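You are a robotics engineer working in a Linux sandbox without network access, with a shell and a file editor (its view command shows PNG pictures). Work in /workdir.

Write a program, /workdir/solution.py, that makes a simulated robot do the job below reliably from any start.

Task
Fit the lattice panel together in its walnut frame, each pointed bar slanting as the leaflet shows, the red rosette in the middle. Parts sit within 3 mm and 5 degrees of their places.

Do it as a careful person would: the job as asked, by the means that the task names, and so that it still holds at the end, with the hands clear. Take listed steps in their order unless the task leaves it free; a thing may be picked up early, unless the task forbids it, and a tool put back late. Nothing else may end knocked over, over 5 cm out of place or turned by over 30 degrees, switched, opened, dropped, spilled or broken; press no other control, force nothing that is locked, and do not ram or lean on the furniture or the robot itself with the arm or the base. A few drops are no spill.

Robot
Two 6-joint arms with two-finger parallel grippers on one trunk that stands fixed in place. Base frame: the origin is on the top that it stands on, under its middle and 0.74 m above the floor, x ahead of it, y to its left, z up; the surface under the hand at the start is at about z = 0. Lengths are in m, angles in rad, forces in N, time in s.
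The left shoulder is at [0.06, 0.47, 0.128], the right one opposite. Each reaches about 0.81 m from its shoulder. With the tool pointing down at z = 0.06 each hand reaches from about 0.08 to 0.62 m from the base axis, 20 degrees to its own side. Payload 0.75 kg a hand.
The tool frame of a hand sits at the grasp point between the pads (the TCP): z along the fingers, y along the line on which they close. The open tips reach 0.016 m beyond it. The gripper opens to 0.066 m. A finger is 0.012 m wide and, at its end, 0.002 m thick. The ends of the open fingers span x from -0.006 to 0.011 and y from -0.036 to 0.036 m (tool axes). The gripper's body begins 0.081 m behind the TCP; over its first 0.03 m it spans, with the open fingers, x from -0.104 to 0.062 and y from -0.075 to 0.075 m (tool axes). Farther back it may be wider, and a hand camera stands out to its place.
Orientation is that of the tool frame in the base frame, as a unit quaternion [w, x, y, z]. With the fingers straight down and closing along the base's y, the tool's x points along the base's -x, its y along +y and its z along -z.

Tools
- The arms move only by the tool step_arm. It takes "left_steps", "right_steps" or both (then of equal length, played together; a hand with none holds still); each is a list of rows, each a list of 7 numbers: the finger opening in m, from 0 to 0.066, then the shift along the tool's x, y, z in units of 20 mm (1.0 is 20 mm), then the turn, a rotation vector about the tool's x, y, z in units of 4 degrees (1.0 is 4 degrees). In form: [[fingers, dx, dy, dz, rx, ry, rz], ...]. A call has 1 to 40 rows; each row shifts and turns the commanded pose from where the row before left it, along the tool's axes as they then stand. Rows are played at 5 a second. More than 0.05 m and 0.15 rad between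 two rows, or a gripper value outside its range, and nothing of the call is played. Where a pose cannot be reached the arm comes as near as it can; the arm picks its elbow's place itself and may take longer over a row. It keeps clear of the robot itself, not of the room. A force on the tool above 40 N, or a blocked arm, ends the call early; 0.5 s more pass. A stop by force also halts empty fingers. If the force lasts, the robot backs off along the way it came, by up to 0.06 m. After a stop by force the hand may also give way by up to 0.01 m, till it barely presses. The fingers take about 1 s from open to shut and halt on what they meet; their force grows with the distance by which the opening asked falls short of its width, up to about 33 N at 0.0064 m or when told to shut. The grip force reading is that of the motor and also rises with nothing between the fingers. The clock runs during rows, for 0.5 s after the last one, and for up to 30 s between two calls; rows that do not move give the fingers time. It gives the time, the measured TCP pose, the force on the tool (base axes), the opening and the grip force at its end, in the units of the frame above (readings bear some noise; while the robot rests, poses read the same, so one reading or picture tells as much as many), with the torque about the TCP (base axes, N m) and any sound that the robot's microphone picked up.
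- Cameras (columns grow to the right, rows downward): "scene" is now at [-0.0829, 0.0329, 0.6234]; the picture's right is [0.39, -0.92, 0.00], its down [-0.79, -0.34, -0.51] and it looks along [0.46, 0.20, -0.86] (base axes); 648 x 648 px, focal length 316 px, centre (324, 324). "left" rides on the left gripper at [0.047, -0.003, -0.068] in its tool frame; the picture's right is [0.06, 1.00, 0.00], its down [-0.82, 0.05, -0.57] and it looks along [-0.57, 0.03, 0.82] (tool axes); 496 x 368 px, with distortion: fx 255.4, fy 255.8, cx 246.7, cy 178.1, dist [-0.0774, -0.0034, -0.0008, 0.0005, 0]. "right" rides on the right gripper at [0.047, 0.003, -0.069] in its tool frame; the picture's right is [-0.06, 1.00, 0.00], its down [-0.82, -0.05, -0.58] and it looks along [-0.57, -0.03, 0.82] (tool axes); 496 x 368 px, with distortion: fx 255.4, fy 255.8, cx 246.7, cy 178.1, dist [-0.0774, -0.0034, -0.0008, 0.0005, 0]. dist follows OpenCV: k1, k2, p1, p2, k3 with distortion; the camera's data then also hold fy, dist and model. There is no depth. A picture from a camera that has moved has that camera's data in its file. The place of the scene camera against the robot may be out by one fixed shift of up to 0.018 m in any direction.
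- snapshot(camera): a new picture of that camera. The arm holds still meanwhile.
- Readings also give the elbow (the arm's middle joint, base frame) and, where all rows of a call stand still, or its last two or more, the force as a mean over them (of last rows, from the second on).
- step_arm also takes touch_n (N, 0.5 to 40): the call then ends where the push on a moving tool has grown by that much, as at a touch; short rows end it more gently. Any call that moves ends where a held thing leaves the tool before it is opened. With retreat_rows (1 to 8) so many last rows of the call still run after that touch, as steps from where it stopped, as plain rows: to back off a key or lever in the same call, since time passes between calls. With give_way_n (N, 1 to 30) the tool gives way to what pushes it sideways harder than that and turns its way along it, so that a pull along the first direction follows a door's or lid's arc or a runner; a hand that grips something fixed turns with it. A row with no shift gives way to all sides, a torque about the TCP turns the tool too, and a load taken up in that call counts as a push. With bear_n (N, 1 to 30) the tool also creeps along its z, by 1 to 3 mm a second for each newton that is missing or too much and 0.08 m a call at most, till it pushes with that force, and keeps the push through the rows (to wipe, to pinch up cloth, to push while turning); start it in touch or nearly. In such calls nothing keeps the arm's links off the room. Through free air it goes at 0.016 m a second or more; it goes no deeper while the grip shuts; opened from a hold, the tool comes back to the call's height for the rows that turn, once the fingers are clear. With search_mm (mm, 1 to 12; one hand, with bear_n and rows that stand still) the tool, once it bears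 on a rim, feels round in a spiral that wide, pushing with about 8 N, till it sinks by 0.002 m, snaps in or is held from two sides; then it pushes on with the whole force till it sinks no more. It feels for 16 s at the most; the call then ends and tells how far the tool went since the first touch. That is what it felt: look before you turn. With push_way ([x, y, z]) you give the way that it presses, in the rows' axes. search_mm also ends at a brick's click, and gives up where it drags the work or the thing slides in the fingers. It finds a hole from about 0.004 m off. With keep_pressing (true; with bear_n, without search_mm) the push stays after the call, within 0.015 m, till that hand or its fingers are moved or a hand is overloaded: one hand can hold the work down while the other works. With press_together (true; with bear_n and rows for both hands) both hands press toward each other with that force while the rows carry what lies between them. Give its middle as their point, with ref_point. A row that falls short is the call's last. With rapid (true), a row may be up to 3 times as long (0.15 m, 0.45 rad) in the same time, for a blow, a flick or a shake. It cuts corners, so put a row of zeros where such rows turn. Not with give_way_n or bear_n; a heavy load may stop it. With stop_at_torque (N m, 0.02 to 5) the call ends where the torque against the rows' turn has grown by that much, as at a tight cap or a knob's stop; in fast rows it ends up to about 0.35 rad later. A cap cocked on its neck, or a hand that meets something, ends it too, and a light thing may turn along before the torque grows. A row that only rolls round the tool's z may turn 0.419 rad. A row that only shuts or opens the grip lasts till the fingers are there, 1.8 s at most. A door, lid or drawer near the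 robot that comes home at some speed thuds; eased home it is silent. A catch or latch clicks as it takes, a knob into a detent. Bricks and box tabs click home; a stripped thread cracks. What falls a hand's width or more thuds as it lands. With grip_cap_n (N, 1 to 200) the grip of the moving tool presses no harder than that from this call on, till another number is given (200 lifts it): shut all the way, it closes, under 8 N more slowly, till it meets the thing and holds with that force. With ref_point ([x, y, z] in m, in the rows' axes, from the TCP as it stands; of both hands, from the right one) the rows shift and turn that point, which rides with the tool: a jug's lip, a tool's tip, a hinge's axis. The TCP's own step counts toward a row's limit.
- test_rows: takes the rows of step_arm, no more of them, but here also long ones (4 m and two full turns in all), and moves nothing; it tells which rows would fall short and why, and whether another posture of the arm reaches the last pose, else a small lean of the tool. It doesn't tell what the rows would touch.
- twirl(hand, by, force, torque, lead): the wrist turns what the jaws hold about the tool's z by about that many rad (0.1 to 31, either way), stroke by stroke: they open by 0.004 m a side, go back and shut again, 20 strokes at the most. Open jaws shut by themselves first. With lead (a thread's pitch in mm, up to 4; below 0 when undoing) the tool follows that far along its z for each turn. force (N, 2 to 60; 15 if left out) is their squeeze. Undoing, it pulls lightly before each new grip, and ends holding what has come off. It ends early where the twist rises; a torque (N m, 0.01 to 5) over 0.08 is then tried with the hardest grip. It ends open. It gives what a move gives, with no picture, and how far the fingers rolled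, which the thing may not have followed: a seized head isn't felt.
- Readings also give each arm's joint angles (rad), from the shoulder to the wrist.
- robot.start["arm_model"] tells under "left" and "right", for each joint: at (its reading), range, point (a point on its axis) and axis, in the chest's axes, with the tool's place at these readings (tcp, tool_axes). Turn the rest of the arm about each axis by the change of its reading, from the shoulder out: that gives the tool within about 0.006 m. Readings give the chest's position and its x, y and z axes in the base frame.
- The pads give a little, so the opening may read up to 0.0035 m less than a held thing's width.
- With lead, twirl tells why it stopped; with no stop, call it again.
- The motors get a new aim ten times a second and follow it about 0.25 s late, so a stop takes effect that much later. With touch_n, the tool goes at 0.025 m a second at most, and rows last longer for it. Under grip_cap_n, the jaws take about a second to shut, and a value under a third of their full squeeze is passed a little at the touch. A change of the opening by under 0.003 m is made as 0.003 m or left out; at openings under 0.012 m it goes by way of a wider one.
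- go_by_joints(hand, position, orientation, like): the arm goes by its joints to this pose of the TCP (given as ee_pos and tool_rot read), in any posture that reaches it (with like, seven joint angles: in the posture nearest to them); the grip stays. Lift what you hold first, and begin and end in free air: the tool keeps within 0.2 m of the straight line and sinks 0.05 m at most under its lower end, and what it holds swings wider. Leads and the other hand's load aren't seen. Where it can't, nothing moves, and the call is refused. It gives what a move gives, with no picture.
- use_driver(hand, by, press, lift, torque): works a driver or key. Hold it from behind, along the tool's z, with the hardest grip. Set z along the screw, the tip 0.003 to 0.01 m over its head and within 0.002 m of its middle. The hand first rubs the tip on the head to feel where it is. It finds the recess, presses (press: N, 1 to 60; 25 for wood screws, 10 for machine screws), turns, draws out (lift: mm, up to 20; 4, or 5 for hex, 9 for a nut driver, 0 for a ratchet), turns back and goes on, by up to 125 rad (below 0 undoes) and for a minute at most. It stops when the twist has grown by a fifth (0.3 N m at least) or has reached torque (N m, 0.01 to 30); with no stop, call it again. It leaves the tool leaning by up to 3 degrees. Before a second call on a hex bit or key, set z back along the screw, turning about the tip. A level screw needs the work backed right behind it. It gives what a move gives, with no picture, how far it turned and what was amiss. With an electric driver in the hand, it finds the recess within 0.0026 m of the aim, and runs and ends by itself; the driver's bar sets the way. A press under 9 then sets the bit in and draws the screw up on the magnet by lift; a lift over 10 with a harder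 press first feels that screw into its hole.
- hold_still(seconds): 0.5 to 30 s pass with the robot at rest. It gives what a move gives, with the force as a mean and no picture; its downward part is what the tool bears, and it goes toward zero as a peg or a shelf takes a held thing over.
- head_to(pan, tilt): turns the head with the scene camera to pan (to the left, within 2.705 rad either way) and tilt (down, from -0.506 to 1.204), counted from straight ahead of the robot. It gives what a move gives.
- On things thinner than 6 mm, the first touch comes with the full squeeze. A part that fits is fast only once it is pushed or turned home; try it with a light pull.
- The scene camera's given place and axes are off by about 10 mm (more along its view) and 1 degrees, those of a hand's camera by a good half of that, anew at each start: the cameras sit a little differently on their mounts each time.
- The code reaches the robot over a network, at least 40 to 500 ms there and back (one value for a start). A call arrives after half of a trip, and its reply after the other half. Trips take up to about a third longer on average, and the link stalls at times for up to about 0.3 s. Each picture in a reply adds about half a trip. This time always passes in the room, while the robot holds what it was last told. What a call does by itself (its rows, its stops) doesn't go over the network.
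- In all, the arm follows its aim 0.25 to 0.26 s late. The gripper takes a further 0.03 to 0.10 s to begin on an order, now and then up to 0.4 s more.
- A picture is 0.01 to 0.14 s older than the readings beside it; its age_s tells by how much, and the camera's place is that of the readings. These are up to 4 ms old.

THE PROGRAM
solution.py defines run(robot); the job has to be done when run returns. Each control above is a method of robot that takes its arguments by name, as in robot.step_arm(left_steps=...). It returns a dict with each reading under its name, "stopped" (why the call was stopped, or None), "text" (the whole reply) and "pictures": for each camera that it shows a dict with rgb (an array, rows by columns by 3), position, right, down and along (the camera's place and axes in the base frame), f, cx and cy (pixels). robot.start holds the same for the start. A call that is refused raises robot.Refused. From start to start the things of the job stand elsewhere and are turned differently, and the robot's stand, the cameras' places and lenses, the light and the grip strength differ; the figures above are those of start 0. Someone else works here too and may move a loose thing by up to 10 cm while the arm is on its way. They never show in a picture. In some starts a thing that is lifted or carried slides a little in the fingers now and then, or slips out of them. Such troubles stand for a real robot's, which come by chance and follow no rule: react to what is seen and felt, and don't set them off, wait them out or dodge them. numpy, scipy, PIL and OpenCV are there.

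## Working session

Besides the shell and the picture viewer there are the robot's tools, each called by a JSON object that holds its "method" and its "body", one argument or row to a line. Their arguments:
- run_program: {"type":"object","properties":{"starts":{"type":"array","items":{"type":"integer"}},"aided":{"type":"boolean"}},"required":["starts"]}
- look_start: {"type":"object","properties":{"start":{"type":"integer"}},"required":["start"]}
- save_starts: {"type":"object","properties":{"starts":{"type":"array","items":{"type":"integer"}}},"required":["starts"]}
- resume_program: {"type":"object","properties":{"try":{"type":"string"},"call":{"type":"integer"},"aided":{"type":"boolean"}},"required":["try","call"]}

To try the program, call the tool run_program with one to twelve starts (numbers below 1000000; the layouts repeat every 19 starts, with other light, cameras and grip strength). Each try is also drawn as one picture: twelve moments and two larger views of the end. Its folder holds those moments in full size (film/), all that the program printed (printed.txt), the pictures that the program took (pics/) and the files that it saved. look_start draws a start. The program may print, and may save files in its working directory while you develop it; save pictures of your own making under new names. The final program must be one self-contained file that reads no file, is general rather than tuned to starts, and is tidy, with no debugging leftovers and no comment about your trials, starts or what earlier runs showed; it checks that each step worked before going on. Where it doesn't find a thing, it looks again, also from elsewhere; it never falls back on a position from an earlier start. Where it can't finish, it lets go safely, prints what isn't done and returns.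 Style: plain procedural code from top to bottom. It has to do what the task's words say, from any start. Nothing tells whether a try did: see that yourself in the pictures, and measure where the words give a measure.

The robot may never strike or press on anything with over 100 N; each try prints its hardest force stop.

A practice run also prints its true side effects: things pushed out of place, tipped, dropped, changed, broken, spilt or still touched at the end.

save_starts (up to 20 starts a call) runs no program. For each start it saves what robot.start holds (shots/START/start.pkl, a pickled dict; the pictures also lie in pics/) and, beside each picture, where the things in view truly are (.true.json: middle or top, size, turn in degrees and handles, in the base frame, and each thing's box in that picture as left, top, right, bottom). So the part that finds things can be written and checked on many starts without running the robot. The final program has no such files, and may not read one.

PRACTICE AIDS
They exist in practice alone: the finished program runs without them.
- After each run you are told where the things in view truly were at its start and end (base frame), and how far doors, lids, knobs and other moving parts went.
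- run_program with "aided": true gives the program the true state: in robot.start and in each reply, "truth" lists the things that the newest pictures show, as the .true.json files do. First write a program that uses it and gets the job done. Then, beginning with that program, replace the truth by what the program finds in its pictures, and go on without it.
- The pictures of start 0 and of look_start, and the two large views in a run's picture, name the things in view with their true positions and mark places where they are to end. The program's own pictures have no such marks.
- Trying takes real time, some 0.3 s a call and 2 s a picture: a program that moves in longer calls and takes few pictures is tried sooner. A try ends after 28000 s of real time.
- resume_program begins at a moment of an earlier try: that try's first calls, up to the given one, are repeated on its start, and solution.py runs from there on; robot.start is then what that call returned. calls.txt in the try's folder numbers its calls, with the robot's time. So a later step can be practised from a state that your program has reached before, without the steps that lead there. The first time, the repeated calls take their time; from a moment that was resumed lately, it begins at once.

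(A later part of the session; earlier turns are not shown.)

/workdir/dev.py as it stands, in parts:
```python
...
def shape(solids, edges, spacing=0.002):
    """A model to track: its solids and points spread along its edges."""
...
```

View /workdir/v/ar031.png

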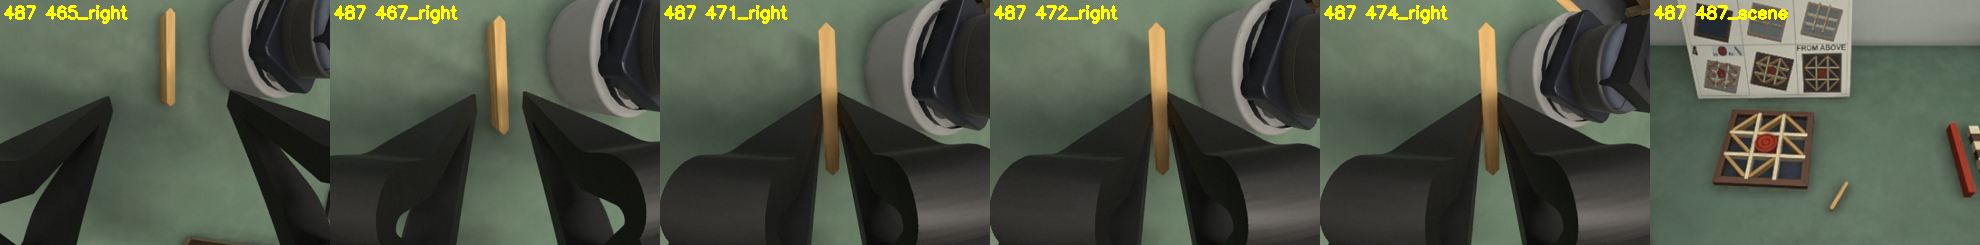

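View /workdir/v/cal031.png

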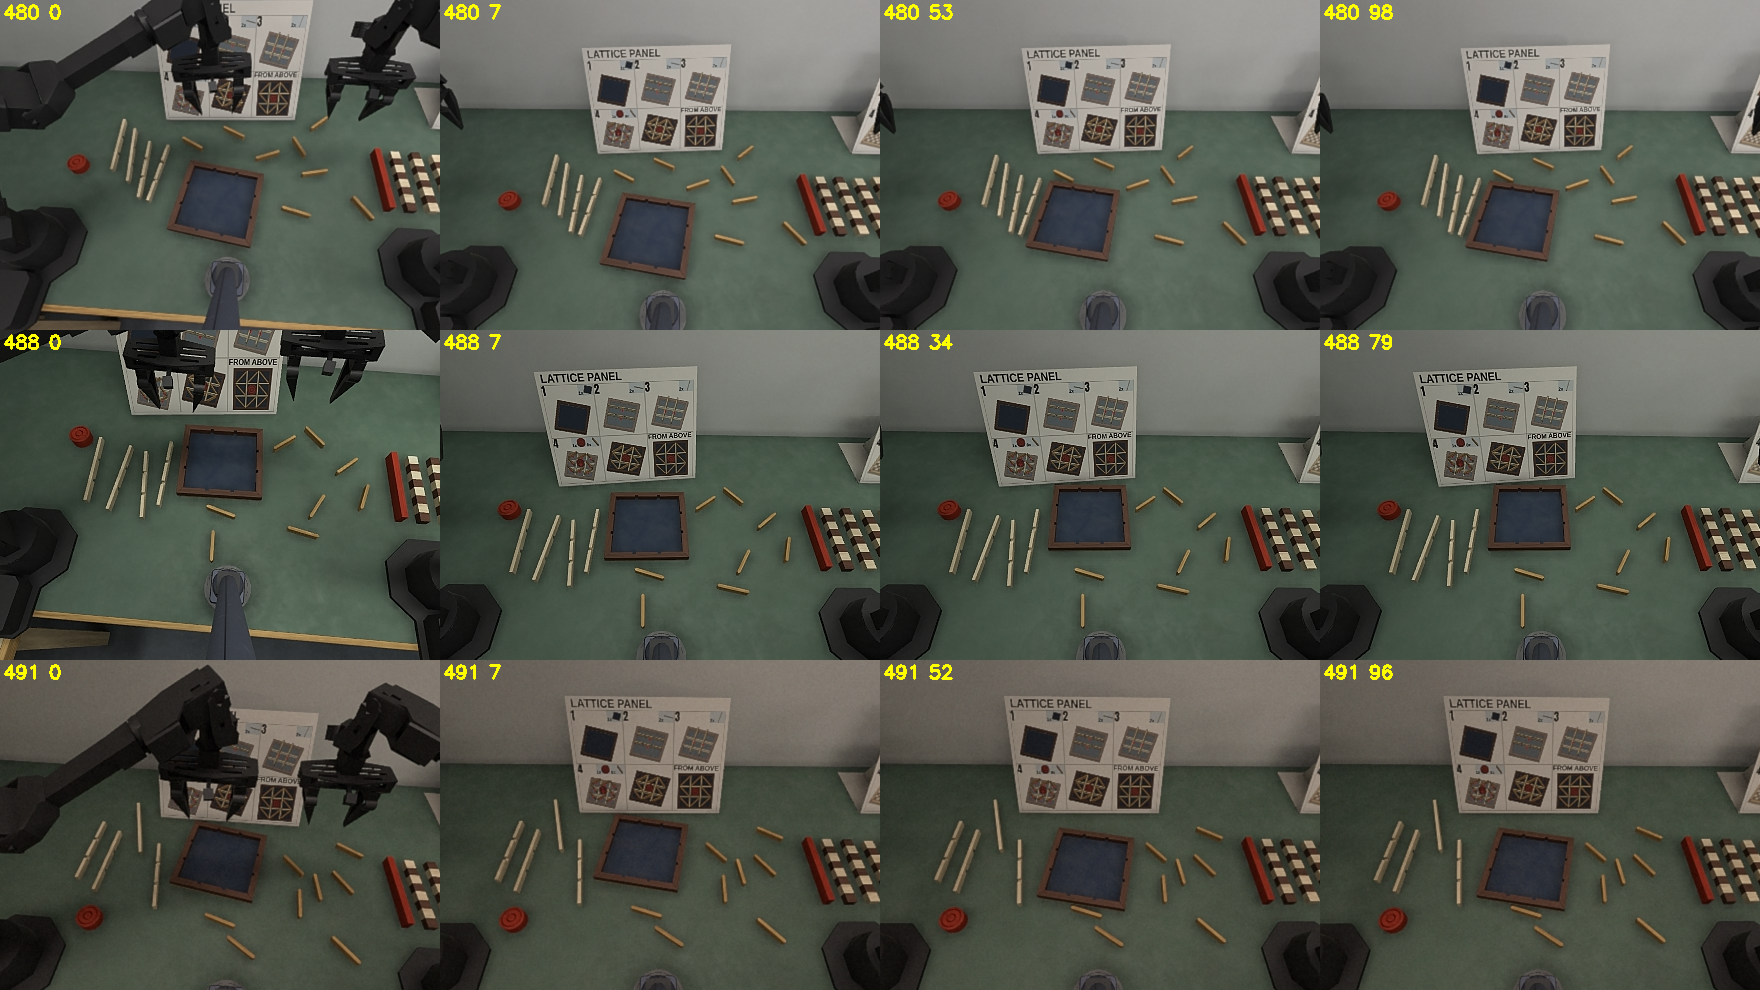

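```bash
cd /workdir && grep -nE "^ *(46[5-9]|47[0-9]|48[0-6])\b" runs/031_start487/calls.txt | cut -c1-260; head -3 runs/031_start487/calls.txt | cut -c1-200; diff solution.py runs/031_start487/solution.py && echo same; grep -n "^def " solution.py | tail -40
```

```text
465:465 734.3 s snapshot
466:466 735.5 s step_arm
467:467 735.6 s snapshot
468:468 736.8 s step_arm
469:469 736.9 s snapshot
470:470 739.4 s step_arm
471:471 739.5 s snapshot
472:472 741.4 s step_arm
473:473 741.5 s snapshot
474:474 749.1 s step_arm
475:475 749.2 s snapshot
476:476 751.8 s step_arm
477:477 751.9 s snapshot
478:478 753.7 s step_arm
479:479 753.8 s snapshot
480:480 755.4 s step_arm
481:481 756.8 s step_arm
482:482 757.8 s step_arm
483:483 757.9 s snapshot
484:484 762.0 s step_arm
485:485 762.1 s snapshot
486:486 766.7 s step_arm
1 3.3 s step_arm
2 7.6 s step_arm
3 8.8 s head_to
same
1276:def fixed(bodies):
1281:def see_panel(job, view, others=()):
1305:def fitted(views, kind, T, sigma, others=(), held=False):
1312:def merit(body):
1316:def seated(view, bodies, place):
1330:def loose_only(view, family, known):
1344:def buried(job, body):
1350:def righted(body):
1359:def find_fallen(job, views, family, near, half, but=None):
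1381:def notch_side(view, T):
1394:def locate(job, arm, part, half, enough):
1429:def note_hold(arm, kind, held, support=0.85):
1434:def held_body(arm, held, sigma):
1439:def see_held(arm, view, sigma, others=()):
1458:def inspect(job):
1473:def search(job, family, effort):
1493:def hold_on(job, move):
1500:def holding(arm):
1504:def let_go(job, arm, back=0.015):
1512:def approach(job, move):
1542:def fetch(job, move):
1568:def set_down(job, arm, place):
1588:def meeting(job, giver, taker, sides, hold):
1606:def hand_over(job, giver, kind):
1652:def feet(job, arm, seat):
1659:def watch(job, arm, seat):
1670:def pose_for(job, arm, seat, *lean):
1675:def feel(job, arm, seat, leans, pace=0.002):
1681:def sweep(n, cycles):
1687:def lead_in(job, arm, seat):
1707:def trail_in(job, arm, seat, off, width, push):
1728:def ease_in(job, arm, seat, off):
1735:def push_down(job, arm, seat, sink):
1741:def enter(job, arm, seat):
1757:def bring_back(job, arm, seat):
1767:def press_home(job, arm, seat):
1779:def insert(job, arm, place):
1814:def bring(job, move):
1830:def assemble(job):
1853:def run(robot):
```

```bash
cd /workdir && sed -n 1565,1590p solution.py; sed -n 1810,1870p solution.py; python3 - <<'E'
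import cv2,numpy as np,glob
fs=[f for n in range(471,486) for f in sorted(glob.glob(f'runs/031_start487/pics/{n:03d}_right.png'))]
print(fs)
ims=[]
for f in fs:
    im=cv2.resize(cv2.imread(f),(372,276)); cv2.putText(im,f[-13:-4],(3,18),0,0.6,(0,255,255),2); ims.append(im)
cv2.imwrite('v/e487.png',np.hstack(ims))
E
```

```text
    return True


def set_down(job, arm, place):
    """Stands the held part on the free table, within reach for its way to the place. False if it ended anywhere else."""
    see_held(arm, look(job, arm), STEADY)
    for hold in (inv(arm['held']), grasp(SORT[arm['kind']], 0)):
        cost, spots = handing_on(job, arm, place, arm, hold[None])
        T = spots[0] @ hold if np.isfinite(cost[0]) else None
        if T is not None and holding(arm) and travel(job, arm, raised(T, 0.035)) and holding(arm):
            glide(job, arm, [raised(T, 0.006)], pace=0.008)
            glide(job, arm, [raised(T, -0.003)], pace=0.002)
            if holding(arm):
                add_part(job, arm['kind'], spots[0])
                let_go(job, arm)
                return True
    if holding(arm):
        P = apply(tool(arm), arm['load'])
        glide(job, arm, [raised(tool(arm), (panel_height(job, P) - P[:, 2]).max() - 0.003)], pace=0.004)
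        let_go(job, arm)
    return False


def meeting(job, giver, taker, sides, hold):
    """Where to hold a part that was picked up from its side so that the other hand can take it upright, from one of these sides:
    its pose, and the turn from that to upright. None if the hands can't meet."""


# ---------------------------------------------------------------- the job

def bring(job, move):
    """Takes a part one step on: into its place, or to where it can be gripped better. False if it went astray or wouldn't go in."""
    arm, place, jammed = move['arm'], move['place'], False
    if not fetch(job, move):
        return True
    if holding(arm) and is_flat(arm):
        arm = hand_over(job, arm, place['kind'])
    elif holding(arm) and move['direct']:
        insert(job, arm, place)
        jammed = holding(arm)
    place['jams'] += jammed
    safe = place['done'] or (holding(arm) and set_down(job, arm, place))
    arm['load'] = NOTHING
    return safe and not jammed


def assemble(job):
    """Fills the places in the leaflet's order, with a look at the whole panel after each kind of part."""
    effort = 0
    for _ in range(70):
        empty = [place for place in job['places'] if not place['done']]
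        if not empty or max(place['jams'] for place in empty) > 3:
            return
        kind = empty[0]['kind']
        places = [place for place in empty if place['kind'] == kind]
        move = next_move(job, places)
        if move is None:
            if effort > 3:
                return
            search(job, SORT[kind], effort)
            effort += 1
        elif not bring(job, move):
            search(job, SORT[kind], 0)
        elif move['place']['done']:
            effort = 0
            if len(places) == 1:
                inspect(job)


def run(robot):
    job = dict(robot=robot, arms={hand: make_arm(robot.start, hand) for hand in ('left', 'right')}, fixes=[np.eye(4)] * len(PANS),
               easels=find_easels([classified(undistorted(robot.start['pictures']['scene']))]), places=[], parts=[])
    views = get_bearings(job)
    slants = read_leaflet(job, views) if views else None
    if views is None:
        print('Not done: the walnut frame was not found for certain, so no part was fitted.')
    elif slants is None:
        print('Not done: the leaflet could not be read, so no part was fitted.')
    else:
        job['places'] = list_places(slants)
        take_stock(job, views)
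        assemble(job)
        names = dict(lower='lower strip', upper='upper strip', rosette='rosette', bar='pointed bar')
        missing = [names[place['kind']] for place in job['places'] if not place['done']]
        print('Not done; still not in place: %s.' % ', '.join(missing) if missing else 'The panel is complete.')
    for arm in job['arms'].values():
        park(job, arm)
['runs/031_start487/pics/471_right.png', 'runs/031_start487/pics/472_right.png', 'runs/031_start487/pics/474_right.png']
```

View /workdir/v/e487.png

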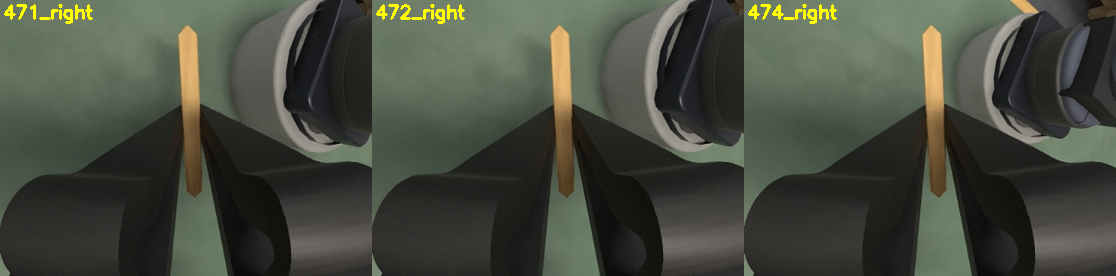

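```bash
cd /workdir && awk '$2>630 && $2<700' runs/031_start487/calls.txt | cut -c1-160; cat runs/031_start487/pics/474_right.json | head -c 600; echo; ls runs/031_start487/film; sed -n 1470,1492p solution.py
```

```text
407 632.6 s step_arm
408 632.7 s snapshot
409 634.5 s step_arm
410 634.6 s snapshot
411 642.1 s step_arm
412 642.3 s snapshot
413 644.6 s step_arm
414 644.8 s snapshot
415 646.3 s step_arm
416 646.4 s snapshot
417 648.4 s step_arm
418 649.8 s step_arm
419 651.3 s step_arm
420 651.5 s snapshot
421 655.1 s step_arm
422 655.4 s snapshot
423 656.7 s step_arm
424 656.8 s snapshot
425 658.8 s step_arm
426 660.0 s step_arm
427 661.4 s step_arm
428 661.5 s snapshot
429 661.9 s snapshot
430 664.1 s step_arm
431 664.2 s snapshot
432 667.5 s step_arm
433 668.9 s step_arm
434 670.5 s step_arm
435 671.8 s step_arm
436 673.2 s step_arm
437 674.2 s step_arm
438 675.0 s step_arm
439 679.5 s step_arm
440 681.2 s head_to
441 681.4 s snapshot
442 683.1 s head_to
443 683.2 s snapshot
444 684.9 s head_to
445 685.0 s snapshot
{"position": [0.0645, -0.1082, 0.1473], "right": [-0.4406, 0.8551, 0.2732], "down": [0.8934, 0.3878, 0.2271], "along": [0.0881, 0.3441, -0.9348], "f": 255.4, "cx": 246.7, "cy": 178.1, "fy": 255.8, "dist": [-0.0774, -0.0034, -0.0008, 0.0005, 0], "model": "radial", "age_s": 0.017}
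00_0s.png
01_25s.png
02_63s.png
03_93s.png
04_141s.png
05_206s.png
06_274s.png
07_386s.png
08_539s.png
09_669s.png
10_685s.png
11_778s.png
    return views


def search(job, family, effort):
    """Looks for parts of this family all over the table and on the panel.
    With more effort it is less choosy and uses the hands' cameras too."""
    views = survey(job, effort > 1)
    for kind in (family, 'flat_' + family):
        for T in parts_in(job, views, kind, 0.52 - 0.06 * effort) if kind in SHAPES else []:
            if on_map(job['clutter'], table_grid(T[:2, 3], 0.016, 0.016)).min() > -0.015:
                add_part(job, kind, T)
    stray = find_fallen(job, inspect(job), family, job['frame'][:2, 3], 0.14)
    if stray:
        add_part(job, stray['kind'], stray['T'])


# ---------------------------------------------------------------- picking up and setting down

# per sort: the least and the greatest opening that is read while it is held
WIDTHS = dict(strip=(0.004, 0.0105), bar=(0.004, 0.0105), rosette=(0.047, 0.058),
              flat_strip=(0.014, 0.0205), flat_bar=(0.014, 0.0205))
```

```bash
cd /workdir && python3 - <<'E'
import cv2,numpy as np
ims=[cv2.imread(f'runs/031_start487/film/{n}.png') for n in ('09_669s','10_685s','11_778s')]
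ims=[cv2.resize(i,(640,int(640*i.shape[0]/i.shape[1]))) for i in ims]
cv2.imwrite('v/f487.png',np.hstack(ims))
E
```

```text
(no output)
```

View /workdir/v/f487.png

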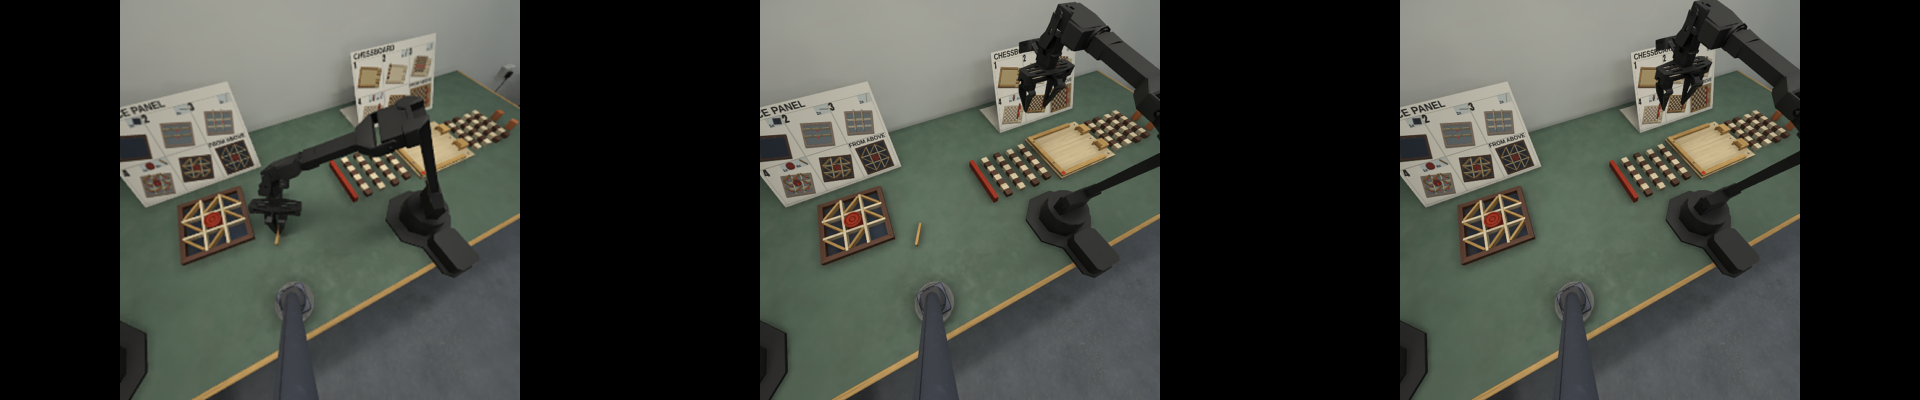

